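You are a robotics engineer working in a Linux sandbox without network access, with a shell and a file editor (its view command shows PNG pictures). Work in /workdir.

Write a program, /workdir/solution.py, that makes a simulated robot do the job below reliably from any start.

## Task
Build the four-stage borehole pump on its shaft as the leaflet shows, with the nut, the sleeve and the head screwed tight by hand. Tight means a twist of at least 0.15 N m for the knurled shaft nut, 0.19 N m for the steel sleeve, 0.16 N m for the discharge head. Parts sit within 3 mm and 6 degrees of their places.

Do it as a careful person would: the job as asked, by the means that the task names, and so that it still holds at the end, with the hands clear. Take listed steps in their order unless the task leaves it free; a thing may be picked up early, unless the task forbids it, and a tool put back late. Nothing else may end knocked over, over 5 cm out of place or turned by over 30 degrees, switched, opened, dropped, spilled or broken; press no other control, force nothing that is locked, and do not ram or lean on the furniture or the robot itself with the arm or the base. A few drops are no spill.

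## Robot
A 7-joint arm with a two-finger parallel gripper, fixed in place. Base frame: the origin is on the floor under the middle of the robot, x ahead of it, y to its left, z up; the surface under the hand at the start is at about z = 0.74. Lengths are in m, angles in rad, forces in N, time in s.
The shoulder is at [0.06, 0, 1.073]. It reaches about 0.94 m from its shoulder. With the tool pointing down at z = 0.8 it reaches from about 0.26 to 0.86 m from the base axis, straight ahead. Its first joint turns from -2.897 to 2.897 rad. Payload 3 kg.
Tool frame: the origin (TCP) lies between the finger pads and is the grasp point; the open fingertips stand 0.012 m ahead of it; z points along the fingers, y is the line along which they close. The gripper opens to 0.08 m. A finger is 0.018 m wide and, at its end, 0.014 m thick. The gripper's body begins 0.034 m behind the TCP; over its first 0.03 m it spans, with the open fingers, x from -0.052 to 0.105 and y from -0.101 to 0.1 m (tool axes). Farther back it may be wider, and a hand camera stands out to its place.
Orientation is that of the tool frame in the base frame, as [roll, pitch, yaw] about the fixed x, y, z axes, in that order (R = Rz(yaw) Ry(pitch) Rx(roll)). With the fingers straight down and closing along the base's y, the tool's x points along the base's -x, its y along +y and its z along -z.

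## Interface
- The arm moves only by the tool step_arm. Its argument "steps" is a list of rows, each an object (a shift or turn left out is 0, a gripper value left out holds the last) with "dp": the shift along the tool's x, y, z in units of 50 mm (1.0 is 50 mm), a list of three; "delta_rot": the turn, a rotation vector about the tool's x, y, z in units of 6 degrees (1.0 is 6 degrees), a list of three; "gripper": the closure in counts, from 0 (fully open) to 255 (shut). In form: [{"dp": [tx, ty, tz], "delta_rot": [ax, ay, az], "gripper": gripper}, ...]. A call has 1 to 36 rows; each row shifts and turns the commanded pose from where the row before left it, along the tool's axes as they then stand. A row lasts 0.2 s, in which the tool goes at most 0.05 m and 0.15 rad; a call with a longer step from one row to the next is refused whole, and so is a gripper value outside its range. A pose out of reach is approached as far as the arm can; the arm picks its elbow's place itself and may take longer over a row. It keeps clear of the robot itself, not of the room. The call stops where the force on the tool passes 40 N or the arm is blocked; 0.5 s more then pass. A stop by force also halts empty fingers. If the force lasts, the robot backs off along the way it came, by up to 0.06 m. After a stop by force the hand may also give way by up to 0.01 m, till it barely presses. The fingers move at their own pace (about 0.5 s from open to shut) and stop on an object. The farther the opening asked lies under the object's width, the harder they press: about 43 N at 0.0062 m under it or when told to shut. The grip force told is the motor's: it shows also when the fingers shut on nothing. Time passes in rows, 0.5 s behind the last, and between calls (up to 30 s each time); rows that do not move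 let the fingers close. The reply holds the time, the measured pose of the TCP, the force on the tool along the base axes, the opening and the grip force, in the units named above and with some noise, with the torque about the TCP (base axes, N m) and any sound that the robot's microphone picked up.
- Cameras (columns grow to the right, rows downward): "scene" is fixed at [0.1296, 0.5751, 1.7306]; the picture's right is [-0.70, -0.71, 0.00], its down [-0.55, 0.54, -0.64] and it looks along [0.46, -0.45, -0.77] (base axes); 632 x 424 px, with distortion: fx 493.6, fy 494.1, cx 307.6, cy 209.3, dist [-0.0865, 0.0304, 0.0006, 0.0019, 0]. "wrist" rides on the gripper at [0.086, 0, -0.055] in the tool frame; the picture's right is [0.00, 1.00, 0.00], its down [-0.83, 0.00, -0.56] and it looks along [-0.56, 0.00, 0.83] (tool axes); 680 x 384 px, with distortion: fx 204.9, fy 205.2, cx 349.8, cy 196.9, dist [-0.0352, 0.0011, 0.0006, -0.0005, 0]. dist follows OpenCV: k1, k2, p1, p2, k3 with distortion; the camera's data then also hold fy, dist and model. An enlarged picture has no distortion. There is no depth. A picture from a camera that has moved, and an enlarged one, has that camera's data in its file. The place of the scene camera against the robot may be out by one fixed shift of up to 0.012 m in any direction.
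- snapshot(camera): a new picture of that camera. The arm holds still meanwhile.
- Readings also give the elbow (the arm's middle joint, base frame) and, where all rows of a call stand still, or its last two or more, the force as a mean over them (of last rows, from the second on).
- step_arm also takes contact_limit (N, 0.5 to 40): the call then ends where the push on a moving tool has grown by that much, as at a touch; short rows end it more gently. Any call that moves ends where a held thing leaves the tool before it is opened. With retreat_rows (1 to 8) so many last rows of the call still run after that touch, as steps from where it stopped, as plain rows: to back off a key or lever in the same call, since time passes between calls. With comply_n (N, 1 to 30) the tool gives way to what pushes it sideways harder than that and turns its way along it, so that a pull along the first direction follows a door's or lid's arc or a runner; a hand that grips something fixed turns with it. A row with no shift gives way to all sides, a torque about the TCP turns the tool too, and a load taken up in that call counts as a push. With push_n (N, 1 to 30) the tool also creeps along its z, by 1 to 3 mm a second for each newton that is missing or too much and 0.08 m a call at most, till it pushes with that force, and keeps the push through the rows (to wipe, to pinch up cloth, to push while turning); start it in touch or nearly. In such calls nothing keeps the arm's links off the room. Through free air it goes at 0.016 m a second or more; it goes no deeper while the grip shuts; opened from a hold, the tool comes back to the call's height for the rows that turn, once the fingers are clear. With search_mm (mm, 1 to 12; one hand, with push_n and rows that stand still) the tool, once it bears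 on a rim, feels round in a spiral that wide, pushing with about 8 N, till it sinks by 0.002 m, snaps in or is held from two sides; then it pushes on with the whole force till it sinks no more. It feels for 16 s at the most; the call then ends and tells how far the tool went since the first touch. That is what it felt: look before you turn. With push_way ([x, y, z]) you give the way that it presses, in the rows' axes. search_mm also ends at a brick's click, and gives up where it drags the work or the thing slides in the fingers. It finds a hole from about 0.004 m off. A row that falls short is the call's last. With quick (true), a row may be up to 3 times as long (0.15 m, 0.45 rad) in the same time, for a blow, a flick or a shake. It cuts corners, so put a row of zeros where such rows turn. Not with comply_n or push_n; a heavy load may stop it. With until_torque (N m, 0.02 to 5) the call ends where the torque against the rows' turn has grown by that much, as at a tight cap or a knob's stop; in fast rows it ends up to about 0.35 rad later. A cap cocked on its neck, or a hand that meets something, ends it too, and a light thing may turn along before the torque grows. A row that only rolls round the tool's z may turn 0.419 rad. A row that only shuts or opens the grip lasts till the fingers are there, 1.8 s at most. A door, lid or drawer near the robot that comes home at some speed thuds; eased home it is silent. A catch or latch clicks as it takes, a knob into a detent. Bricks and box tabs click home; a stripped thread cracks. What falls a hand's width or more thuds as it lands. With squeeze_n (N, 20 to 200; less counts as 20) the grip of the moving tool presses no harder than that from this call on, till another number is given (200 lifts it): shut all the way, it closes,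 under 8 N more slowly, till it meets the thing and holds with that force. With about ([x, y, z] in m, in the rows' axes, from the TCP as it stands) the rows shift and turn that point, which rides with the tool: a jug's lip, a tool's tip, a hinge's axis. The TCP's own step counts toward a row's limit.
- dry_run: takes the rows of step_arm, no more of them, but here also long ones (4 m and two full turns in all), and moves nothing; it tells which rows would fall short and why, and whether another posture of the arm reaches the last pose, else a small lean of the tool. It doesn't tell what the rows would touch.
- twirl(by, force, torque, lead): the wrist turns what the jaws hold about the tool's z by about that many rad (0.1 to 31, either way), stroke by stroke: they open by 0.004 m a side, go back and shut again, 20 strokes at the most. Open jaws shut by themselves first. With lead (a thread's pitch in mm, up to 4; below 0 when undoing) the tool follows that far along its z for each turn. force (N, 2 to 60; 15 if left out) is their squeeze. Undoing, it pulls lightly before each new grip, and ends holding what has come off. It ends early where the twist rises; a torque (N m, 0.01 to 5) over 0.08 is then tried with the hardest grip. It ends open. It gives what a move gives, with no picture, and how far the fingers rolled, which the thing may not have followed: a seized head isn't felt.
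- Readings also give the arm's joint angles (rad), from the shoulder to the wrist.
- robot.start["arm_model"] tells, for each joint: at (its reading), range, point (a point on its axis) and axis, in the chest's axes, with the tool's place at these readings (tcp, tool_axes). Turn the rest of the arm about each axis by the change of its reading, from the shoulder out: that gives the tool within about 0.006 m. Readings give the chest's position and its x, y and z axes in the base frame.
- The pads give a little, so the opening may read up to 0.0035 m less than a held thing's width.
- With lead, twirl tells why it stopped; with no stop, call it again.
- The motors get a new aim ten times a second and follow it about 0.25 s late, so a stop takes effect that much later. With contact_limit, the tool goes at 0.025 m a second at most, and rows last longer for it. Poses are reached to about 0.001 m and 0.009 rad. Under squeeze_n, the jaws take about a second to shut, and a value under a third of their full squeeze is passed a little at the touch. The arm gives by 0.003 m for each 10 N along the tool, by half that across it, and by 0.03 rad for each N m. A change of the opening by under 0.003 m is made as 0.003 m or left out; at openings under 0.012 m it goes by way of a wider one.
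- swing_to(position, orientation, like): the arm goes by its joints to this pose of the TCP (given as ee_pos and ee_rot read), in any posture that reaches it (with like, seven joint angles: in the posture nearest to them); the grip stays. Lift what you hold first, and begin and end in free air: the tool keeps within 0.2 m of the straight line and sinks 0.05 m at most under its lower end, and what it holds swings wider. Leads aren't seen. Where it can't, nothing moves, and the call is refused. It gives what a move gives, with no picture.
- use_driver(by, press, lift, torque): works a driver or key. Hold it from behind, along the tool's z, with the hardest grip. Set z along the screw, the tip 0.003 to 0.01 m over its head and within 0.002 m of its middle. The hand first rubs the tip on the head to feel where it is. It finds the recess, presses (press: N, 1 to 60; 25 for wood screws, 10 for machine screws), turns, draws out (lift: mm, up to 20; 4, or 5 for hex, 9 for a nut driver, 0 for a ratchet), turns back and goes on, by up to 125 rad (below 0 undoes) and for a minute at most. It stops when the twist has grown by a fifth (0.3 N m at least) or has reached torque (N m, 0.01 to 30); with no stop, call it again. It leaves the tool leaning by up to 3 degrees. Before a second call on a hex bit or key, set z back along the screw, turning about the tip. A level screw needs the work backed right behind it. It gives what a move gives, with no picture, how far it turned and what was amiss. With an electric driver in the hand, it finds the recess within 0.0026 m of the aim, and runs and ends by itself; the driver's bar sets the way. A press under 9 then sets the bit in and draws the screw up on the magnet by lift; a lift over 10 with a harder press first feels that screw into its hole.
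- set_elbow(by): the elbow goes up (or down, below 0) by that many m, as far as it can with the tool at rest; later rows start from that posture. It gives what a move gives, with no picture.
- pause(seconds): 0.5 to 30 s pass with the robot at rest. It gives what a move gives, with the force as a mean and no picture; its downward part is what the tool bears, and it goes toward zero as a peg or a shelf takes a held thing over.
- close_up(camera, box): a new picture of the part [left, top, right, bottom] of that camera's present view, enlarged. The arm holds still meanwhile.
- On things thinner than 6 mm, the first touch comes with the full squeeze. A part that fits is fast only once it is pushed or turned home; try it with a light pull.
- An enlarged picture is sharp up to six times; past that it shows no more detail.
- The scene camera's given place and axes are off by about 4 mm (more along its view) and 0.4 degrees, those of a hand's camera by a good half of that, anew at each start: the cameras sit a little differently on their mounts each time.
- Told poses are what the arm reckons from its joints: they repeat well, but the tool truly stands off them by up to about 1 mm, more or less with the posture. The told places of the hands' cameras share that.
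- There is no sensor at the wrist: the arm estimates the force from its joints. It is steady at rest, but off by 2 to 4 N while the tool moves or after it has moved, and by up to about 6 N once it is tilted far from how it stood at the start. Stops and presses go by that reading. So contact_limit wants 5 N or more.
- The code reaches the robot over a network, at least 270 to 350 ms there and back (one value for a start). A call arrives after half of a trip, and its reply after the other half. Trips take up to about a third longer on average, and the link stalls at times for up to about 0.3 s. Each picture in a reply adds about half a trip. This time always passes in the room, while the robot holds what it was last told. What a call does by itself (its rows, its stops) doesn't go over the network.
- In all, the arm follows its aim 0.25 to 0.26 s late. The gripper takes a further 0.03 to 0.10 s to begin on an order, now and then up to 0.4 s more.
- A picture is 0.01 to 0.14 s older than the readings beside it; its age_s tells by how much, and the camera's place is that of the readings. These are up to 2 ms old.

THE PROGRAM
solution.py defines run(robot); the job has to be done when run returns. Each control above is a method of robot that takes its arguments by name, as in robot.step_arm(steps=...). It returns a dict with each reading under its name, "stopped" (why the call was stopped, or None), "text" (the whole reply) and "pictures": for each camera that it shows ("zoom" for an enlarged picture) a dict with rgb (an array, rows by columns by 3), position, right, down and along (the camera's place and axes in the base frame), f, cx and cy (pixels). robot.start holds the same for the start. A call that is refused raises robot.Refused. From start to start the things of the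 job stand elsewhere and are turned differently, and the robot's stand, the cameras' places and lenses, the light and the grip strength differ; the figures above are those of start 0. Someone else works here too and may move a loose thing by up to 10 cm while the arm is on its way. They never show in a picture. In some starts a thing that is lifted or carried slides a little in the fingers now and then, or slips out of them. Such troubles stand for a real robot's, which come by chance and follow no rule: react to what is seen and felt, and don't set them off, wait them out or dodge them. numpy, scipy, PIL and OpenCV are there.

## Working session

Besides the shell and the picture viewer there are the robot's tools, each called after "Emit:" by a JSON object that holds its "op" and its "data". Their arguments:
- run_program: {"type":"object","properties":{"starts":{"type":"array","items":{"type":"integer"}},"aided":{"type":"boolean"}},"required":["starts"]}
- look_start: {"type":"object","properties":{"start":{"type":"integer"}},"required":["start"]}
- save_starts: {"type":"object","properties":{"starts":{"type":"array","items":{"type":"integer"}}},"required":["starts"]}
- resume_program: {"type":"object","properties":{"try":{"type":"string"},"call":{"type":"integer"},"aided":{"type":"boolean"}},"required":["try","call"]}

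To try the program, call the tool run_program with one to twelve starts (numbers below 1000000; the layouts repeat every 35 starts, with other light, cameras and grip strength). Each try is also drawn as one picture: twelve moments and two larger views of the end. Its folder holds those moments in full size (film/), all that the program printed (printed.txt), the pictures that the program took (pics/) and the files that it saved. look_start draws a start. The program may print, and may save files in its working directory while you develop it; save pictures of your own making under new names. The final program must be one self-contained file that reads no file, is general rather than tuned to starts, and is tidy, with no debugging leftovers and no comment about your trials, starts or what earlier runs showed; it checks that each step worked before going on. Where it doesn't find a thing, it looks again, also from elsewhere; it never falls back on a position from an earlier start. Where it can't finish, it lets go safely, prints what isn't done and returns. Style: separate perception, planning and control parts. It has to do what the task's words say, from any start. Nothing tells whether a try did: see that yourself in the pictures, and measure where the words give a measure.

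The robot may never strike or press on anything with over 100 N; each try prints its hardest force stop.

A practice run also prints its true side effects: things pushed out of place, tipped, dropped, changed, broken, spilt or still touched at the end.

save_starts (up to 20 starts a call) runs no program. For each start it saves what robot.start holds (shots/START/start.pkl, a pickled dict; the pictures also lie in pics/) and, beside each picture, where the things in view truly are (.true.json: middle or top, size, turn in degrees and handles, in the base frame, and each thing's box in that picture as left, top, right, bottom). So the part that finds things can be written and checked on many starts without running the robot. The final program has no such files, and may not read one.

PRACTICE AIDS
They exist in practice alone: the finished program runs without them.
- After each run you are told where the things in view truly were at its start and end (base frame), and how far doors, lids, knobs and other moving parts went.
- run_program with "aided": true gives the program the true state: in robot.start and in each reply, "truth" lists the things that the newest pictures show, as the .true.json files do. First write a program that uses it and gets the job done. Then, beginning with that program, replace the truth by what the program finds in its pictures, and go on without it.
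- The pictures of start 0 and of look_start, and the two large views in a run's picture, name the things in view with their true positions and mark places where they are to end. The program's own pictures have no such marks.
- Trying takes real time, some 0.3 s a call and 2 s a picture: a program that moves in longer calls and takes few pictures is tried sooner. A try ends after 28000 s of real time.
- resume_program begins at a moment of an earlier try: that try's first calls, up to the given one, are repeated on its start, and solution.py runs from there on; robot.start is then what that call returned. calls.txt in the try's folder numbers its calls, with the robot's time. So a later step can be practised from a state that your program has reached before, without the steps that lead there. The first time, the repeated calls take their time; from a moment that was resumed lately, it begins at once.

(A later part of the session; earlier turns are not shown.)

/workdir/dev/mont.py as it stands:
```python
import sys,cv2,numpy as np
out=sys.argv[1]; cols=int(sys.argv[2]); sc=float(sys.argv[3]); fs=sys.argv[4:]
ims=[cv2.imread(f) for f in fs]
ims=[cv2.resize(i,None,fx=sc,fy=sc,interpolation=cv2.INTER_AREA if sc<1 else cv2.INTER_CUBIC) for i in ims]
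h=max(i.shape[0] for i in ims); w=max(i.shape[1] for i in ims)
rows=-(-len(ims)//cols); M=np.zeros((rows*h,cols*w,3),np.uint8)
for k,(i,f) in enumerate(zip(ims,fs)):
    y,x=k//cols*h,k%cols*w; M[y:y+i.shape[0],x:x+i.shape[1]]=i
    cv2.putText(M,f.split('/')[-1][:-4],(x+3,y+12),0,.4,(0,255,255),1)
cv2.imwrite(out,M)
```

```bash
cd /workdir
cat > dev/x1.py <<'E'
import numpy as np, cv2, pickle, math, time
from scipy.spatial.transform import Rotation as Rot
def pose(r):
    return np.array(r['ee_pos']), Rot.from_euler('xyz', r['ee_rot']).as_matrix()
def down(yaw=0., tilt=0.):
    return Rot.from_euler('z',yaw).as_matrix()@Rot.from_euler('y',-tilt).as_matrix()@np.diag([-1.,1,-1])
def cnt(w): return int(round(np.clip(255*(1-w/.08),0,255)))
class A:
    def __init__(s,robot):
        s.r=robot; s.last=robot.start; s.cmd=pose(s.last)
    def rows(s,p,R,step=.04,ang=.12):
        p0,R0=s.cmd
        w=Rot.from_matrix(R0.T@R).as_rotvec(); d=np.array(p)-p0
        n=max(1,int(np.ceil(max(np.linalg.norm(d)/step,np.linalg.norm(w)/ang))))
        out=[]
        for i in range(n):
            Ri=R0@Rot.from_rotvec(w*i/n).as_matrix()
            out.append(dict(dp=(Ri.T@d/n/.05).tolist(),delta_rot=(w/n/np.radians(6)).tolist()))
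        return out
    def step(s,rows,**k):
        for i in range(0,len(rows),36):
            s.last=s.r.step_arm(steps=rows[i:i+36],**k)
            if s.last['stopped']: break
        return s.last
    def show(s,tag):
        r=s.last
        extra=[l for l in r['text'].split('\n') if l.split(':')[0] not in('time_s','ee_pos','ee_rot','force','torque','opening','finger_force','joint angles','elbow','chest position','chest axes',"joints allow a turn about the tool's z of")]
        print(tag,r['ee_pos'],r['ee_rot'],'F',r['force'],'M',r['torque'],'op',r['opening'],r['finger_force'],'t',r['time_s'],extra)
    def go(s,p,R=None,step=.04,ang=.12,**k):
        R=s.cmd[1] if R is None else R
        s.step(s.rows(p,R,step,ang),**k)
        s.cmd=(np.array(p,float),R)
        if s.last['stopped'] or 'push_n' in k or 'comply_n' in k: s.cmd=pose(s.last)
        s.show('go%s'%np.round(p,4))
        return s.last
    def z(s,z,**k): return s.go([*s.cmd[0][:2],z],**k)
    def grip(s,w,**k):
        s.step([dict(gripper=cnt(w))],**k); s.show('grip %.3f'%w)
    def twirl(s,**k):
        s.last=s.r.twirl(**k); s.cmd=pose(s.last); s.show('twirl %s'%k)
    def wristcam(s):
        p,R=pose(s.last)
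        return dict(position=p+R@[.086,0,-.055],right=R@[0,1,0],down=R@[-.8275,0,-.5614],along=R@[-.5614,0,.8275])
    def zoom(s,X,half):
        c=s.wristcam(); d=np.array(X)-c['position']
        x,y,z=d@c['right'],d@c['down'],d@c['along']
        r2=(x*x+y*y)/z/z; k=1-.0352*r2+.0011*r2*r2
        u,v=349.8+204.9*x/z*k,196.9+205.2*y/z*k
        h=max(32,half/z*205); w=h*680/384
        box=[int(max(0,u-w)),int(max(0,v-h)),int(min(680,u+w)),int(min(384,v+h))]
        return s.r.close_up(camera='wrist',box=box)
E
cat dev/x1.py > solution.py; cat >> solution.py <<'E'
def run(robot):
    a=A(robot)
    S=np.array([.6537,.0999])
    def pick(xy,yaw,z,w,sq):
        a.z(1.0); a.go([*xy,1.0],down(yaw)); a.grip(w); a.z(z+.03); a.z(z,step=.01)
        a.grip(0,squeeze_n=sq); a.z(z+.02,step=.01); a.z(1.0)
        a.zoom(a.cmd[0]-[0,0,.012],.03)
    def put(yaw,z0,z1,w,zl):
        a.go([*S,1.0],down(yaw)); a.z(z0); a.zoom([*S,.91],.03)
        a.z(z1,step=.005,contact_limit=8); a.zoom(a.cmd[0]-[0,0,.012],.03)
        a.grip(w); a.z(.93); a.zoom([*S,zl],.045)
    pick([.402,.199],np.radians(31),.764,.04,30)
    put(0,.935,.877,.04,.81)
    pick([.685,-.169],0,.764,.07,30)
    put(0,.935,.877,.07,.81)
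    pick([.553,-.101],np.radians(-30),.764,.04,30)
    put(0,.935,.877,.04,.83)
    pick([.645,-.311],0,.764,.07,30)
    put(0,.935,.877,.07,.83)
    print('.'*2000)
E
```

```text
(no output)
```

Emit:
{"op": "run_program", "data": {"starts": [0], "aided": true}}

```text
start 0: the program ran to its end; ended at 111 s after 68 calls; force stops 0; side effects: none; picture: runs/007_start0/film.png
truly, at the start (base frame, m): stage impeller middle [0.402, 0.199, 0.751], turned 1.0 degrees; diffuser bowl middle [0.645, -0.311, 0.751], turned 102.0 degrees; stage impeller middle [0.703, 0.239, 0.751], turned -90.0 degrees; diffuser bowl middle [0.811, -0.159, 0.751], turned -10.0 degrees; stage impeller middle [0.553, -0.101, 0.751], turned -120.0 degrees; diffuser bowl middle [0.815, -0.275, 0.751], turned 4.0 degrees; stage impeller middle [0.788, 0.467, 0.751], turned 145.0 degrees; diffuser bowl middle [0.685, -0.169, 0.751], turned 63.0 degrees; shaft bush middle [0.543, 0.178, 0.746], turned 46.0 degrees; valve seat middle [0.501, 0.114, 0.758], turned 88.0 degrees; check valve middle [0.774, 0.327, 0.752], turned 113.0 degrees; knurled shaft nut middle [0.735, 0.165, 0.746], turned -165.0 degrees; steel sleeve middle [0.54, -0.221, 0.768], turned 14.0 degrees; discharge head middle [0.733, -0.046, 0.759], turned 142.0 degrees
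truly, at the end (base frame, m): diffuser bowl middle [0.654, 0.1, 0.826], turned 102.0 degrees; stage impeller middle [0.703, 0.239, 0.751], turned -90.0 degrees; diffuser bowl middle [0.811, -0.159, 0.751], turned -10.0 degrees; stage impeller middle [0.655, 0.1, 0.827], turned -90.0 degrees; diffuser bowl middle [0.815, -0.275, 0.751], turned 4.0 degrees; stage impeller middle [0.788, 0.467, 0.751], turned 145.0 degrees; diffuser bowl middle [0.655, 0.1, 0.804], turned 66.0 degrees; shaft bush middle [0.543, 0.178, 0.746], turned 46.0 degrees; valve seat middle [0.501, 0.114, 0.758], turned 88.0 degrees; check valve middle [0.774, 0.327, 0.752], turned 113.0 degrees; knurled shaft nut middle [0.735, 0.165, 0.746], turned -165.0 degrees; steel sleeve middle [0.54, -0.221, 0.768], turned 14.0 degrees; discharge head middle [0.733, -0.046, 0.759], turned 142.0 degrees; leaflet middle [0.99, 0.138, 0.873], turned -85.0 degrees
 F [0.5, 0.0, -0.5] M [0.0, 0.13, 0.07] op 0.0486 23.0 t 103.2 []
go[0.6537 0.0999 0.877 ] [0.6528, 0.0997, 0.8793] [-3.14, -0.002, -3.136] F [0.3, -0.3, -0.2] M [0.16, 0.19, 0.32] op 0.0486 23.7 t 107.1 []
grip 0.070 [0.6529, 0.0997, 0.8795] [-3.14, 0.0, 3.138] F [0.7, -0.2, 0.0] M [0.16, 0.23, 0.28] op 0.0697 0.1 t 109.0 ['mean force: [0.64, -0.19, -0.07]']
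go[0.6537 0.0999 0.93  ] [0.6525, 0.0998, 0.9329] [-3.138, 0.0, 3.138] F [-1.9, -0.4, 0.2] M [0.13, -0.21, 0.2] op 0.0697 0.0 t 110.3 []
................................................................................................................................................................................................................................................................................................................................................................................................................................................................................................................................................................................................................................................................................................................................................................................................................................................................................................................................................................................................................................................................................................................................................................................................................................................................................................................................................................................................................................................................................................................................................................................................................................................................................................................................................................................................................................................................................................................................................................................................................................................................................
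```

```bash
cd /workdir; grep -E "grip 0.000|0.877|\[\['|\['" runs/007_start0/printed.txt | cut -c1-400; cd runs/007_start0/pics; python3 ../../../dev/mont.py /tmp/a.png 4 .5 *zoom.png
```

```text
grip 0.040 [0.4016, 0.1992, 1.0] [3.14, 0.0, -2.599] F [-0.7, 0.4, -1.4] M [-0.1, -0.09, 0.37] op 0.04 0.0 t 6.7 ['mean force: [-0.71, 0.46, -1.37]']
grip 0.000 [0.4014, 0.1984, 0.7645] [3.14, -0.002, -2.599] F [-0.6, 1.7, 0.5] M [-0.17, 0.06, 0.26] op 0.0151 26.0 t 13.0 ['mean force: [-0.62, 1.69, 0.47]']
go[0.6537 0.0999 0.877 ] [0.6542, 0.0995, 0.9027] [3.138, 0.004, -3.14] F [-0.5, -1.5, -0.8] M [0.18, -0.18, 0.26] op 0.0151 25.6 t 24.1 ["stopped in row 9: the force on the tool changed by as much as was asked; the commanded pose now lies on the row's line, as far along as the tool got"]
grip 0.040 [0.6536, 0.1003, 0.9031] [3.138, 0.004, -3.14] F [-0.6, -0.7, -0.8] M [0.24, -0.25, 0.25] op 0.04 0.0 t 25.9 ['mean force: [-0.67, -0.88, -0.93]']
grip 0.070 [0.6847, -0.1687, 1.0014] [-3.14, -0.003, -3.138] F [0.1, 0.0, -1.0] M [-0.06, -0.02, 0.11] op 0.0699 0.0 t 34.0 ['mean force: [-0.13, -0.74, -0.61]']
grip 0.000 [0.6842, -0.1688, 0.7654] [-3.14, -0.003, -3.138] F [-0.5, -0.6, -0.7] M [0.0, -0.04, 0.27] op 0.0491 27.7 t 39.5 ['mean force: [-0.51, -0.58, -0.67]']
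go[0.6537 0.0999 0.877 ] [0.6524, 0.1003, 0.8785] [-3.14, -0.003, -3.138] F [0.3, 0.7, 1.1] M [-0.19, -0.04, 0.28] op 0.0489 27.6 t 51.3 []
grip 0.070 [0.6524, 0.1003, 0.8784] [-3.14, -0.003, -3.138] F [0.3, 0.6, 1.3] M [-0.19, -0.05, 0.28] op 0.0699 0.0 t 53.2 ['mean force: [0.26, 0.62, 1.23]']
grip 0.040 [0.5524, -0.1007, 1.0018] [-3.138, 0.0, 2.618] F [-0.8, -0.9, -1.4] M [0.02, -0.14, 0.01] op 0.0397 0.0 t 60.3 ['mean force: [-0.57, -0.51, -1.02]']
grip 0.000 [0.552, -0.1011, 0.7659] [-3.138, 0.0, 2.618] F [-0.6, 0.2, 0.0] M [-0.04, 0.01, 0.25] op 0.0151 27.3 t 66.1 ['mean force: [-0.6, 0.19, 0.01]']
go[0.6537 0.0999 0.877 ] [0.6536, 0.0997, 0.879] [-3.138, -0.002, 3.14] F [2.5, -1.7, -0.9] M [0.09, 0.07, 0.11] op 0.0146 22.7 t 79.6 []
grip 0.040 [0.6528, 0.1002, 0.8786] [-3.138, -0.002, 3.14] F [-1.2, -0.7, -1.6] M [0.25, -0.03, 0.16] op 0.0397 0.2 t 81.4 ['mean force: [-0.01, -0.91, -1.52]']
grip 0.070 [0.6443, -0.3106, 1.0033] [-3.14, -0.002, 3.14] F [-1.2, 0.5, 0.4] M [-0.14, -0.3, 0.29] op 0.0697 0.1 t 89.0 ['mean force: [-1.14, 0.51, 0.38]']
grip 0.000 [0.6434, -0.3118, 0.7678] [-3.138, -0.002, 3.14] F [-1.6, 0.2, -1.2] M [-0.05, -0.21, 0.29] op 0.0486 26.2 t 94.7 ['mean force: [-1.63, 0.17, -1.19]']
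go[0.6537 0.0999 0.877 ] [0.6528, 0.0997, 0.8793] [-3.14, -0.002, -3.136] F [0.3, -0.3, -0.2] M [0.16, 0.19, 0.32] op 0.0486 23.7 t 107.1 []
grip 0.070 [0.6529, 0.0997, 0.8795] [-3.14, 0.0, 3.138] F [0.7, -0.2, 0.0] M [0.16, 0.23, 0.28] op 0.0697 0.1 t 109.0 ['mean force: [0.64, -0.19, -0.07]']
```

View /tmp/a.png

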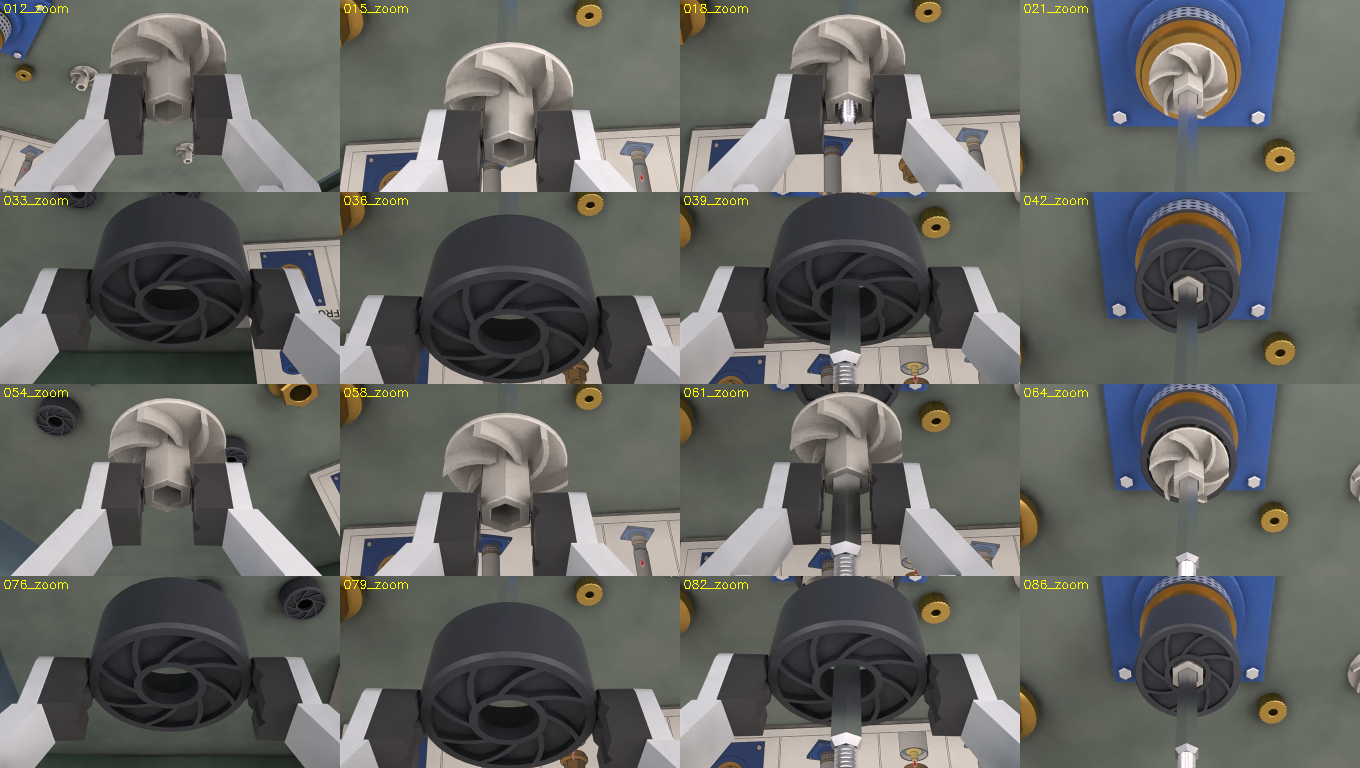

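```bash
cd /workdir; tail -2 runs/007_start0/calls.txt; cat >> dev/x1.py <<'E'
    def sync(s):
        s.cmd=pose(s.last)
FLIP=np.diag([-1.,-1,1])
E
cat dev/x1.py > solution.py; cat >> solution.py <<'E'
def run(robot):
    a=A(robot)
    S=np.array([.6542,.0999])
    def pick(xy,yaw,z,w,sq):
        a.z(1.0); a.go([*xy,1.0],down(yaw)); a.grip(w); a.z(z+.03); a.sync(); a.go([*xy,z],down(yaw),step=.01)
        a.grip(0,squeeze_n=sq); a.z(z+.02,step=.01); a.z(1.0)
        a.zoom(a.cmd[0]-[0,0,.012],.03)
    def put(yaw,z0,z1,w,zl):
        a.go([*S,1.0],down(yaw)); a.z(z0+.01); a.sync(); a.go([*S,z0],down(yaw))
        a.z(z1,step=.005,contact_limit=10)
        if w is None: return
        a.grip(w); a.z(max(.93,z0)); a.zoom([*S,zl],.045)
    def fetch(xy,tilt,z,w,to):
        yaw=np.arctan2(xy[1],xy[0]-.06); u=np.array([np.cos(yaw),np.sin(yaw)])
        a.z(1.0); a.go([*(xy-u*.15),1.0],down(yaw+1.6)); a.go([*(xy-u*.15),.95],down(yaw,tilt)@FLIP); a.grip(w)
        a.go([*xy,.84]); a.zoom([*xy,.75],.04); a.sync(); a.go([*xy,z],down(yaw,tilt)@FLIP,step=.01); a.grip(0,squeeze_n=30); a.zoom([*xy,.75],.04)
        robot.snapshot(camera='scene')
        a.z(.85); y2=np.arctan2(to[1],to[0]-.06)
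        a.go([*to,.85],down(y2,tilt)@FLIP); a.z(z+.01); a.z(z-.002,contact_limit=6); a.grip(w); a.z(.85); a.zoom([*to,.75],.04)
        a.go([*to,.95],down(y2+1.6)); a.go([*to,.95],down(y2))
        r=robot.snapshot(camera='wrist')
        t=min(r['truth'],key=lambda t:np.hypot(*(np.array(t['centre'][:2])-to))); print(t)
        return t
    pick([.703,.239],0,.764,.04,30)
    put(0,.935,.877,.04,.85)
    pick([.811,-.159],0,.764,.07,30)
    put(0,.935,.88,.07,.85)
    t=fetch(np.array([.788,.467]),.6,.766,.04,np.array([.55,.35]))
    pick(t['centre'][:2],np.radians((t['yaw']+30)%60),.764,.04,30)
    put(0,.935,.885,.04,.87)
    t=fetch(np.array([.815,-.275]),.3,.761,.07,np.array([.66,-.2]))
    pick(t['centre'][:2],0,.764,.07,30)
    put(0,.935,.885,.07,.87)
    pick([.543,.178],np.radians(40),.755,.03,30)
    put(0,.93,.897,.03,.89)
    pick([.735,.165],0.3,.755,.035,30)
    put(0,.93,.905,None,.89)
    a.zoom([*S,.9],.02)
    for i in range(3):
        a.twirl(by=31,force=15,torque=.25,lead=1.0)
        a.zoom([*S,.9],.02)
    print('.'*2000)
E
```

```text
67 110.3 s step_arm
68 110.7 s close_up
```

Emit:
{"op": "resume_program", "data": {"try": "007_start0", "call": 86, "aided": true}}

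```text
refused: call: 1 to 68 in that try
```

Emit:
{"op": "resume_program", "data": {"try": "007_start0", "call": 67, "aided": true}}

```text
start 0: the program ran to its end; ended at 527 s after 140 calls; force stops 0; side effects: none; picture: runs/008_start0/film.png
truly, at the start (base frame, m): stage impeller middle [0.402, 0.199, 0.751], turned 1.0 degrees; diffuser bowl middle [0.645, -0.311, 0.751], turned 102.0 degrees; stage impeller middle [0.703, 0.239, 0.751], turned -90.0 degrees; diffuser bowl middle [0.811, -0.159, 0.751], turned -10.0 degrees; stage impeller middle [0.553, -0.101, 0.751], turned -120.0 degrees; diffuser bowl middle [0.815, -0.275, 0.751], turned 4.0 degrees; stage impeller middle [0.788, 0.467, 0.751], turned 145.0 degrees; diffuser bowl middle [0.685, -0.169, 0.751], turned 63.0 degrees; shaft bush middle [0.543, 0.178, 0.746], turned 46.0 degrees; valve seat middle [0.501, 0.114, 0.758], turned 88.0 degrees; check valve middle [0.774, 0.327, 0.752], turned 113.0 degrees; knurled shaft nut middle [0.735, 0.165, 0.746], turned -165.0 degrees; steel sleeve middle [0.54, -0.221, 0.768], turned 14.0 degrees; discharge head middle [0.733, -0.046, 0.759], turned 142.0 degrees
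truly, at the end (base frame, m): diffuser bowl middle [0.654, 0.101, 0.826], turned 102.0 degrees; diffuser bowl middle [0.655, 0.101, 0.848], turned -11.0 degrees; diffuser bowl middle [0.718, -0.203, 0.751], turned 2.0 degrees; stage impeller middle [0.655, 0.1, 0.871], turned 89.0 degrees; diffuser bowl middle [0.655, 0.1, 0.804], turned 66.0 degrees; shaft bush middle [0.655, 0.1, 0.888], turned 7.0 degrees; valve seat middle [0.501, 0.114, 0.758], turned 88.0 degrees; check valve middle [0.774, 0.327, 0.752], turned 113.0 degrees; knurled shaft nut middle [0.655, 0.1, 0.9], turned -162.0 degrees; steel sleeve middle [0.545, -0.245, 0.768], turned -76.0 degrees; discharge head middle [0.733, -0.046, 0.759], turned 142.0 degrees; leaflet middle [0.99, 0.138, 0.873], turned -85.0 degrees
kes: 7']
twirl {'by': 31, 'force': 15, 'torque': 0.25, 'lead': 1.0} [0.6546, 0.0999, 0.9061] [-3.13, -0.009, 1.035] F [-0.6, -0.6, 0.5] M [0.07, 0.1, 0.04] op 0.034 0.0 t 461.0 ['mean force: [-0.69, -0.43, 0.57]', 'fingers rolled: 18.85', 'strokes: 7']
twirl {'by': 31, 'force': 15, 'torque': 0.25, 'lead': 1.0} [0.6544, 0.0997, 0.9058] [3.138, 0.007, -2.084] F [-0.7, 0.6, 1.0] M [-0.11, -0.01, 0.04] op 0.0343 0.1 t 526.3 ['mean force: [-0.81, 0.34, 1.01]', 'fingers rolled: 9.407', 'strokes: 7']
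................................................................................................................................................................................................................................................................................................................................................................................................................................................................................................................................................................................................................................................................................................................................................................................................................................................................................................................................................................................................................................................................................................................................................................................................................................................................................................................................................................................................................................................................................................................................................................................................................................................................................................................................................................................................................................................................................................................................................................................................................................................................................
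```

```bash
cd /workdir; grep -E "grip 0.000|stopp|twirl|name|0.766|0.761|0\.9[01]" runs/008_start0/printed.txt | cut -c1-330; cd runs/008_start0/pics; python3 ../../../dev/mont.py /tmp/a.png 4 .5 $(ls *.png | tail -28)
```

```text
grip 0.000 [0.7029, 0.2392, 0.7641] [-3.142, 0.0, -3.138] F [-0.7, -0.4, -0.9] M [0.01, 0.05, 0.29] op 0.0149 28.5 t 121.3 ['mean force: [-0.78, -0.59, -0.94]']
grip 0.000 [0.8104, -0.1589, 0.764] [3.14, -0.002, -3.138] F [-1.2, 0.6, 0.7] M [-0.07, -0.22, 0.29] op 0.0489 26.0 t 146.5 ['mean force: [-1.25, 0.61, 0.67]']
go[0.788 0.467 0.766] [0.7874, 0.4666, 0.766] [3.141, -0.6, 0.567] F [-1.1, -0.2, -1.7] M [0.02, -0.17, 0.27] op 0.0397 0.0 t 178.9 []
grip 0.000 [0.7873, 0.4665, 0.7659] [3.141, -0.6, 0.567] F [-1.3, -0.1, -1.5] M [0.0, -0.15, 0.26] op 0.0151 28.7 t 180.7 ['mean force: [-1.33, -0.12, -1.53]']
go[0.55  0.35  0.764] [0.5499, 0.3497, 0.7662] [-3.14, -0.6, 0.614] F [-2.9, -0.7, 2.8] M [0.1, -0.13, 0.3] op 0.0151 28.3 t 188.2 []
grip 0.040 [0.5498, 0.3498, 0.7662] [-3.139, -0.599, 0.616] F [-3.4, 0.2, -1.0] M [0.07, -0.14, 0.26] op 0.0402 0.0 t 189.9 ['mean force: [-3.36, 0.18, -0.89]']
{'name': 'stage impeller', 'centre': [0.55, 0.351, 0.751], 'size': [0.039, 0.04, 0.022], 'yaw': 147.0, 'tilt': 0, 'foot_top_z': [0.74, 0.762]}
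grip 0.000 [0.55, 0.3517, 0.7642] [-3.14, 0.0, -2.142] F [-1.0, 0.2, 0.1] M [-0.04, -0.24, 0.14] op 0.0151 27.6 t 209.8 ['mean force: [-0.93, 0.18, 0.06]']
go[ 0.815 -0.275  0.761] [0.8147, -0.2751, 0.7602] [-3.138, -0.302, -0.351] F [-2.4, 1.3, -0.9] M [-0.21, 0.0, 0.18] op 0.0699 0.0 t 239.9 []
grip 0.000 [0.8147, -0.2751, 0.7606] [-3.138, -0.302, -0.351] F [-2.4, 1.7, -1.4] M [-0.26, -0.03, 0.14] op 0.0491 28.2 t 241.8 ['mean force: [-2.41, 1.7, -1.4]']
go[ 0.66  -0.2    0.759] [0.6603, -0.1995, 0.764] [3.138, -0.3, -0.325] F [-0.4, 0.4, 0.7] M [-0.04, 0.2, 0.22] op 0.0491 28.2 t 249.3 ["stopped in row 1: the force on the tool changed by as much as was asked; the commanded pose now lies on the row's line, as far along as the tool got"]
{'name': 'diffuser bowl', 'centre': [0.661, -0.198, 0.751], 'size': [0.05, 0.05, 0.022], 'yaw': 5.0, 'tilt': 0, 'foot_top_z': [0.74, 0.762]}
grip 0.000 [0.6615, -0.1985, 0.7647] [3.138, 0.002, -3.14] F [0.4, 0.8, 1.1] M [0.06, 0.09, 0.19] op 0.0 33.4 t 271.4 ['mean force: [0.4, 0.75, 1.07]']
go[0.6542 0.0999 0.885 ] [0.6543, 0.0994, 0.9166] [3.135, 0.0, -3.14] F [-1.2, 0.3, 1.5] M [0.1, -0.14, 0.32] op 0.0 33.7 t 282.7 ["stopped in row 7: the force on the tool changed by as much as was asked; the commanded pose now lies on the row's line, as far along as the tool got"]
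grip 0.070 [0.6543, 0.0994, 0.9166] [3.135, 0.0, -3.14] F [-0.8, 0.2, 0.8] M [0.11, -0.15, 0.32] op 0.0699 0.0 t 284.3 ['mean force: [-0.81, 0.23, 0.8]']
grip 0.000 [0.5435, 0.178, 0.7554] [3.141, -0.002, -2.447] F [0.3, 0.2, -0.8] M [-0.06, 0.15, 0.23] op 0.0159 27.7 t 296.7 ['mean force: [0.29, 0.16, -0.77]']
grip 0.000 [0.7347, 0.1655, 0.7542] [3.142, -0.007, -2.841] F [0.6, 0.7, 0.8] M [-0.15, 0.14, 0.32] op 0.0211 28.2 t 320.6 ['mean force: [0.56, 0.63, 0.76]']
go[0.6542 0.0999 0.905 ] [0.6548, 0.0994, 0.9134] [3.141, 0.002, -3.14] F [-0.6, -1.4, 0.1] M [-0.17, -0.22, 0.34] op 0.0211 27.6 t 330.8 ["stopped in row 6: the force on the tool changed by as much as was asked; the commanded pose now lies on the row's line, as far along as the tool got"]
twirl {'by': 31, 'force': 15, 'torque': 0.25, 'lead': 1.0} [0.6543, 0.0994, 0.9103] [-3.133, -0.002, 1.04] F [-2.7, 0.1, 0.4] M [-0.1, -0.36, 0.02] op 0.034 0.1 t 391.4 ['mean force: [-2.48, 0.17, 0.35]', 'fingers rolled: 17.802', 'strokes: 7']
twirl {'by': 31, 'force': 15, 'torque': 0.25, 'lead': 1.0} [0.6546, 0.0999, 0.9061] [-3.13, -0.009, 1.035] F [-0.6, -0.6, 0.5] M [0.07, 0.1, 0.04] op 0.034 0.0 t 461.0 ['mean force: [-0.69, -0.43, 0.57]', 'fingers rolled: 18.85', 'strokes: 7']
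twirl {'by': 31, 'force': 15, 'torque': 0.25, 'lead': 1.0} [0.6544, 0.0997, 0.9058] [3.138, 0.007, -2.084] F [-0.7, 0.6, 1.0] M [-0.11, -0.01, 0.04] op 0.0343 0.1 t 526.3 ['mean force: [-0.81, 0.34, 1.01]', 'fingers rolled: 9.407', 'strokes: 7']
```

View /tmp/a.png

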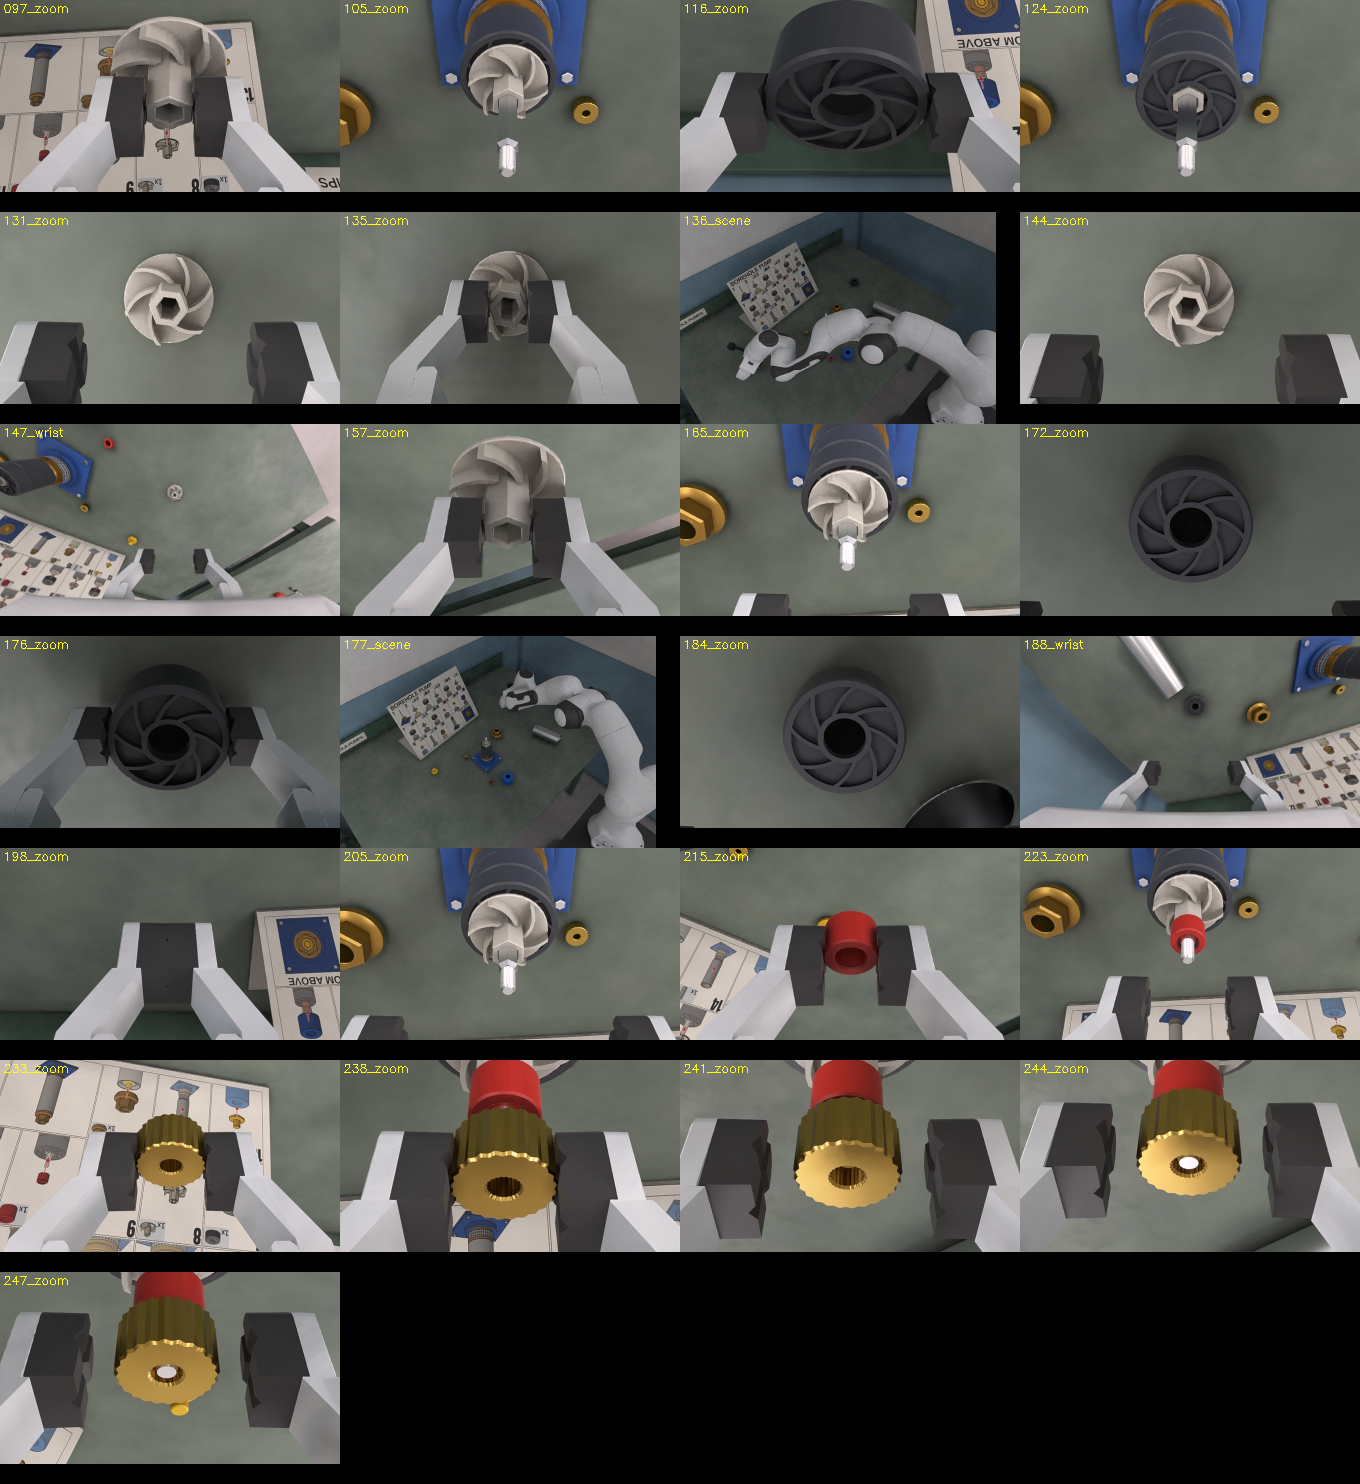

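```bash
cd /workdir; tail -9 runs/008_start0/calls.txt; grep -n "" runs/008_start0/calls.txt | sed -n '68,69p'; ls -la --time-style=full-iso runs/008_start0 runs/007_start0| grep -E "solution|printed|film.png"
cat dev/x1.py > solution.py; cat >> solution.py <<'E'
def run(robot):
    a=A(robot)
    print(robot.start['text'])
    r=robot.twirl(by=6,force=15,torque=.25,lead=1.0); print(r['text']); print(r['stopped']); a.last=r; a.sync()
    a.go([.6544,.0998,.906],down(2.0)); a.go([.6544,.0998,.906],down(2.5))
    a.go([.6544,.0998,.906],down(2.3))
    a.grip(0,squeeze_n=200)
    for i in range(10):
        r=a.step([dict(delta_rot=[0,0,.1]),{},{}]); print(r['joint angles'][6],r['ee_rot'],r['torque'],r['force'],r['stopped'])
    for i in range(4):
        r=a.step([dict(delta_rot=[0,0,.25])]*8,until_torque=.3); a.show('ut')
    a.grip(.035)
    for i in range(10):
        r=a.step([dict(delta_rot=[0,0,.3 if i<5 else -.3]),{},{}]); print(r['joint angles'][6],r['ee_rot'],r['torque'],r['force'],r['stopped'])
    print('.'*2000)
E
```

```text
199 328.7 s step_arm
200 330.8 s step_arm
201 331.2 s close_up
202 391.4 s twirl
203 391.8 s close_up
204 461.0 s twirl
205 461.4 s close_up
206 526.3 s twirl
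207 526.6 s close_up
68:68 111.6 s step_arm
69:69 113.2 s step_arm
-rw-r--r-- 1 agent agent 1456504 1970-01-01 00:00:00.000000000 +0000 film.png
-rw-r--r-- 1 agent agent    9600 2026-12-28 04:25:46.481900700 +0000 printed.txt
-rw-r--r-- 1 agent agent    3396 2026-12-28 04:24:34.656256556 +0000 solution.py
-rw-r--r-- 1 agent agent 1455863 1970-01-01 00:00:00.000000000 +0000 film.png
-rw-r--r-- 1 agent agent   19361 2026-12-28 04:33:22.649919941 +0000 printed.txt
-rw-r--r-- 1 agent agent    4724 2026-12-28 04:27:22.349631630 +0000 solution.py
```

Emit:
{"op": "resume_program", "data": {"try": "008_start0", "call": 206, "aided": true}}

```text
start 0: the program ran to its end; ended at 640 s after 30 calls; force stops 0; side effects: none; picture: runs/009_start0/film.png
truly, at the start (base frame, m): stage impeller middle [0.402, 0.199, 0.751], turned 1.0 degrees; diffuser bowl middle [0.645, -0.311, 0.751], turned 102.0 degrees; stage impeller middle [0.703, 0.239, 0.751], turned -90.0 degrees; diffuser bowl middle [0.811, -0.159, 0.751], turned -10.0 degrees; stage impeller middle [0.553, -0.101, 0.751], turned -120.0 degrees; diffuser bowl middle [0.815, -0.275, 0.751], turned 4.0 degrees; stage impeller middle [0.788, 0.467, 0.751], turned 145.0 degrees; diffuser bowl middle [0.685, -0.169, 0.751], turned 63.0 degrees; shaft bush middle [0.543, 0.178, 0.746], turned 46.0 degrees; valve seat middle [0.501, 0.114, 0.758], turned 88.0 degrees; check valve middle [0.774, 0.327, 0.752], turned 113.0 degrees; knurled shaft nut middle [0.735, 0.165, 0.746], turned -165.0 degrees; steel sleeve middle [0.54, -0.221, 0.768], turned 14.0 degrees; discharge head middle [0.733, -0.046, 0.759], turned 142.0 degrees
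truly, at the end (base frame, m): diffuser bowl middle [0.654, 0.101, 0.826], turned 102.0 degrees; diffuser bowl middle [0.655, 0.101, 0.848], turned -11.0 degrees; stage impeller middle [0.655, 0.1, 0.871], turned 88.0 degrees; diffuser bowl middle [0.655, 0.1, 0.804], turned 66.0 degrees; shaft bush middle [0.655, 0.1, 0.888], turned 3.0 degrees; valve seat middle [0.501, 0.114, 0.758], turned 88.0 degrees; check valve middle [0.774, 0.327, 0.752], turned 113.0 degrees; knurled shaft nut middle [0.655, 0.1, 0.9], turned -168.0 degrees; steel sleeve middle [0.545, -0.245, 0.768], turned -76.0 degrees; discharge head middle [0.733, -0.046, 0.759], turned 142.0 degrees; leaflet middle [0.99, 0.138, 0.873], turned -85.0 degrees
909] [0.01, -0.19, 0.13] [-1.3, -1.4, -0.4] None
-0.998 [3.14, -0.003, -1.944] [-0.04, -0.18, 0.05] [-0.8, -1.4, -0.4] None
-1.025 [3.14, -0.004, -1.918] [-0.16, -0.08, -0.01] [-0.3, -0.6, -1.5] None
-1.054 [3.14, -0.004, -1.887] [-0.12, -0.22, -0.02] [-1.7, -0.4, -0.1] None
-1.084 [3.14, -0.003, -1.853] [-0.23, -0.16, -0.01] [-1.9, 1.0, 0.0] None
-1.119 [3.14, -0.004, -1.817] [-0.11, -0.14, -0.02] [-1.6, 0.2, -0.5] None
-1.143 [3.14, -0.004, -1.791] [-0.13, -0.25, 0.01] [-2.0, 0.3, -1.6] None
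................................................................................................................................................................................................................................................................................................................................................................................................................................................................................................................................................................................................................................................................................................................................................................................................................................................................................................................................................................................................................................................................................................................................................................................................................................................................................................................................................................................................................................................................................................................................................................................................................................................................................................................................................................................................................................................................................................................................................................................................................................................................................
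```

```bash
cd /workdir; cat runs/009_start0/printed.txt | cut -c1-400 | grep -v '^\.\.\.'
```

```text
time_s: 542.2
ee_pos: [0.6542, 0.0993, 0.9091]
ee_rot: [3.136, 0.0, -2.997]
force: [-1.8, 1.8, -0.4]
mean force: [-1.88, 1.88, -0.33]
torque: [-0.19, -0.32, 0.04]
opening: 0.034
finger_force: 0.1
joint angles: [0.157, 0.368, 0.007, 2.016, 0.005, 0.759, 0.016]
elbow: [0.2481, 0.0309, 1.3379]
chest position: [0.0, -0.0003, 1.0731]
chest axes: [[1.0, 0.0, 0.0], [0.0, 1.0, 0.0], [0.0, 0.0, 1.0]]
fingers rolled: 14.486
strokes: 8
time_s: 587.8
ee_pos: [0.654, 0.0989, 0.909]
ee_rot: [3.14, 0.0, -2.239]
force: [-2.0, 1.7, 1.2]
mean force: [-2.07, 1.66, 1.05]
torque: [-0.17, -0.08, -0.03]
opening: 0.0338
finger_force: 0.1
joint angles: [0.147, 0.367, 0.019, 2.016, -0.009, 0.759, -0.731]
elbow: [0.248, 0.0291, 1.338]
chest position: [0.0, -0.0003, 1.0731]
chest axes: [[1.0, 0.0, 0.0], [0.0, 1.0, 0.0], [0.0, 0.0, 1.0]]
fingers rolled: 3.421
strokes: 6
stopped: the twist at the wrist rose to the torque asked for
the twist at the wrist rose to the torque asked for
go[0.6544 0.0998 0.906 ] [0.654, 0.0997, 0.9058] [3.138, -0.002, -1.143] F [-1.0, 1.0, -0.2] M [-0.13, 0.02, 0.2] op 0.0338 0.1 t 590.6 []
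go[0.6544 0.0998 0.906 ] [0.6548, 0.1002, 0.9063] [3.138, -0.003, -0.641] F [-1.3, 0.7, 0.2] M [0.01, 0.05, -0.12] op 0.0338 0.0 t 592.5 []
go[0.6544 0.0998 0.906 ] [0.6542, 0.1005, 0.9059] [3.138, -0.002, -0.85] F [-0.9, 2.2, -0.7] M [-0.05, -0.27, -0.14] op 0.0338 0.0 t 593.8 []
grip 0.000 [0.6541, 0.1, 0.9058] [3.136, -0.002, -0.849] F [-3.4, 0.2, 1.3] M [-0.03, -0.16, -0.17] op 0.0208 43.4 t 595.1 ['mean force: [-1.71, 1.44, 0.16]']
-2.032 [-3.142, -0.001, -0.854] [-0.27, 0.0, 0.03] [0.9, 2.3, -0.2] None
-2.023 [-3.141, -0.004, -0.862] [-0.12, -0.09, 0.09] [2.8, 3.3, 1.1] None
-2.011 [3.14, -0.004, -0.874] [-0.11, -0.19, -0.01] [2.7, 3.1, 0.3] None
-2.002 [3.139, -0.003, -0.883] [0.04, -0.56, 0.03] [-1.5, 1.6, 1.2] None
-1.991 [3.14, -0.004, -0.894] [-0.08, -0.36, 0.07] [-4.2, 0.2, 3.6] None
-1.983 [3.141, -0.004, -0.902] [-0.33, 0.09, 0.13] [1.8, 2.6, 0.1] None
-1.97 [3.141, -0.004, -0.914] [-0.31, 0.09, 0.03] [1.4, 2.2, 0.2] None
-1.96 [3.14, -0.004, -0.926] [0.17, -0.41, 0.08] [-3.2, 0.2, 1.3] None
-1.95 [3.14, -0.004, -0.936] [0.2, -0.51, 0.11] [-3.8, 0.1, 1.7] None
-1.939 [3.14, -0.004, -0.948] [0.06, -0.19, 0.06] [-2.8, -0.2, 2.3] None
ut [0.6542, 0.1002, 0.9057] [3.14, -0.003, -1.153] F [-2.3, 0.6, -1.0] M [-0.18, 0.0, 0.13] op 0.0208 43.1 t 613.7 []
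ut [0.6544, 0.1001, 0.9057] [3.14, -0.003, -1.361] F [-0.3, 1.1, -0.2] M [-0.05, -0.18, 0.01] op 0.0211 43.0 t 616.7 []
ut [0.6545, 0.1004, 0.9057] [3.14, -0.002, -1.571] F [-2.5, 1.7, 0.1] M [-0.26, -0.33, 0.11] op 0.0208 43.3 t 620.3 []
ut [0.6547, 0.1006, 0.9056] [3.14, -0.003, -1.784] F [2.3, 1.4, -0.8] M [-0.06, -0.12, 0.16] op 0.0205 43.0 t 623.6 []
grip 0.035 [0.6547, 0.1006, 0.9056] [3.14, -0.003, -1.786] F [-1.2, 1.1, -0.9] M [-0.1, -0.1, 0.07] op 0.0354 0.0 t 624.9 ['mean force: [-1.23, 1.14, -0.9]']
-1.119 [3.14, -0.004, -1.817] [0.0, -0.15, 0.14] [-1.4, 0.0, -0.5] None
-1.087 [3.14, -0.004, -1.85] [0.04, -0.27, 0.18] [-2.0, -0.9, -0.4] None
-1.058 [3.14, -0.004, -1.883] [0.0, -0.25, 0.13] [-2.0, -0.8, -0.2] None
-1.031 [3.14, -0.004, -1.909] [0.01, -0.19, 0.13] [-1.3, -1.4, -0.4] None
-0.998 [3.14, -0.003, -1.944] [-0.04, -0.18, 0.05] [-0.8, -1.4, -0.4] None
-1.025 [3.14, -0.004, -1.918] [-0.16, -0.08, -0.01] [-0.3, -0.6, -1.5] None
-1.054 [3.14, -0.004, -1.887] [-0.12, -0.22, -0.02] [-1.7, -0.4, -0.1] None
-1.084 [3.14, -0.003, -1.853] [-0.23, -0.16, -0.01] [-1.9, 1.0, 0.0] None
-1.119 [3.14, -0.004, -1.817] [-0.11, -0.14, -0.02] [-1.6, 0.2, -0.5] None
-1.143 [3.14, -0.004, -1.791] [-0.13, -0.25, 0.01] [-2.0, 0.3, -1.6] None
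```

```bash
cd /workdir; cat dev/x1.py > solution.py; cat >> solution.py <<'E'
def run(robot):
    a=A(robot)
    def nut():
        r=robot.close_up(camera='wrist',box=[293,240,406,304])
        return [(t['name'][-4:],t['centre'][2],t['yaw']) for t in r['truth'] if t['name'][-3:] in('nut','ush')]
    print(robot.start['ee_pos'],nut())
    P=[.6544,.0998,.906]
    for k in range(3):
        a.go(P,down(1.0)); a.go(P,down(2.5)); a.go(P,down(2.3))
        a.grip(0,squeeze_n=200)
        for i in range(14):
            r=a.step([dict(delta_rot=[0,0,1.0])]*2+[{},{}]); print(r['joint angles'][6],r['torque'],r['force'],r['opening'],r['stopped'],nut(),[l for l in r['text'].split('\n') if 'sound' in l or 'hear' in l])
        a.sync(); a.grip(.035)
    print('.'*2000)
E
```

```text
(no output)
```

Emit:
{"op": "resume_program", "data": {"try": "008_start0", "call": 206, "aided": true}}

```text
start 0: the program ran to its end; ended at 669 s after 100 calls; force stops 0; side effects: none; picture: runs/010_start0/film.png
truly, at the start (base frame, m): stage impeller middle [0.402, 0.199, 0.751], turned 1.0 degrees; diffuser bowl middle [0.645, -0.311, 0.751], turned 102.0 degrees; stage impeller middle [0.703, 0.239, 0.751], turned -90.0 degrees; diffuser bowl middle [0.811, -0.159, 0.751], turned -10.0 degrees; stage impeller middle [0.553, -0.101, 0.751], turned -120.0 degrees; diffuser bowl middle [0.815, -0.275, 0.751], turned 4.0 degrees; stage impeller middle [0.788, 0.467, 0.751], turned 145.0 degrees; diffuser bowl middle [0.685, -0.169, 0.751], turned 63.0 degrees; shaft bush middle [0.543, 0.178, 0.746], turned 46.0 degrees; valve seat middle [0.501, 0.114, 0.758], turned 88.0 degrees; check valve middle [0.774, 0.327, 0.752], turned 113.0 degrees; knurled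 shaft nut middle [0.735, 0.165, 0.746], turned -165.0 degrees; steel sleeve middle [0.54, -0.221, 0.768], turned 14.0 degrees; discharge head middle [0.733, -0.046, 0.759], turned 142.0 degrees
truly, at the end (base frame, m): diffuser bowl middle [0.654, 0.101, 0.826], turned 102.0 degrees; diffuser bowl middle [0.655, 0.101, 0.848], turned -11.0 degrees; diffuser bowl middle [0.718, -0.203, 0.751], turned 2.0 degrees; stage impeller middle [0.655, 0.1, 0.871], turned 87.0 degrees; diffuser bowl middle [0.655, 0.1, 0.804], turned 66.0 degrees; shaft bush middle [0.655, 0.1, 0.888], turned 2.0 degrees; valve seat middle [0.501, 0.114, 0.758], turned 88.0 degrees; check valve middle [0.774, 0.327, 0.752], turned 113.0 degrees; knurled shaft nut middle [0.655, 0.1, 0.9], turned -175.0 degrees; steel sleeve middle [0.545, -0.245, 0.768], turned -76.0 degrees; discharge head middle [0.733, -0.046, 0.759], turned 142.0 degrees; leaflet middle [0.99, 0.138, 0.873], turned -85.0 degrees
 nut', 0.9, -174.0)] []
0.372 [-0.24, -0.15, 0.04] [-2.1, 0.8, 0.9] 0.0205 None [('bush', 0.888, 2.0), (' nut', 0.9, -174.0)] []
0.567 [-0.26, -0.16, 0.13] [-1.2, 2.4, -0.9] 0.0208 None [('bush', 0.888, 2.0), (' nut', 0.9, -175.0)] []
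0.766 [-0.05, -0.33, 0.14] [-3.5, 0.5, 0.8] 0.0211 None [('bush', 0.888, 2.0), (' nut', 0.9, -175.0)] []
grip 0.035 [0.6541, 0.0997, 0.9055] [-3.141, 0.0, 2.503] F [-1.8, 0.4, -0.6] M [-0.01, -0.22, 0.03] op 0.0351 0.0 t 669.2 ['mean force: [-1.81, 0.56, -0.59]']
................................................................................................................................................................................................................................................................................................................................................................................................................................................................................................................................................................................................................................................................................................................................................................................................................................................................................................................................................................................................................................................................................................................................................................................................................................................................................................................................................................................................................................................................................................................................................................................................................................................................................................................................................................................................................................................................................................................................................................................................................................................................................
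```

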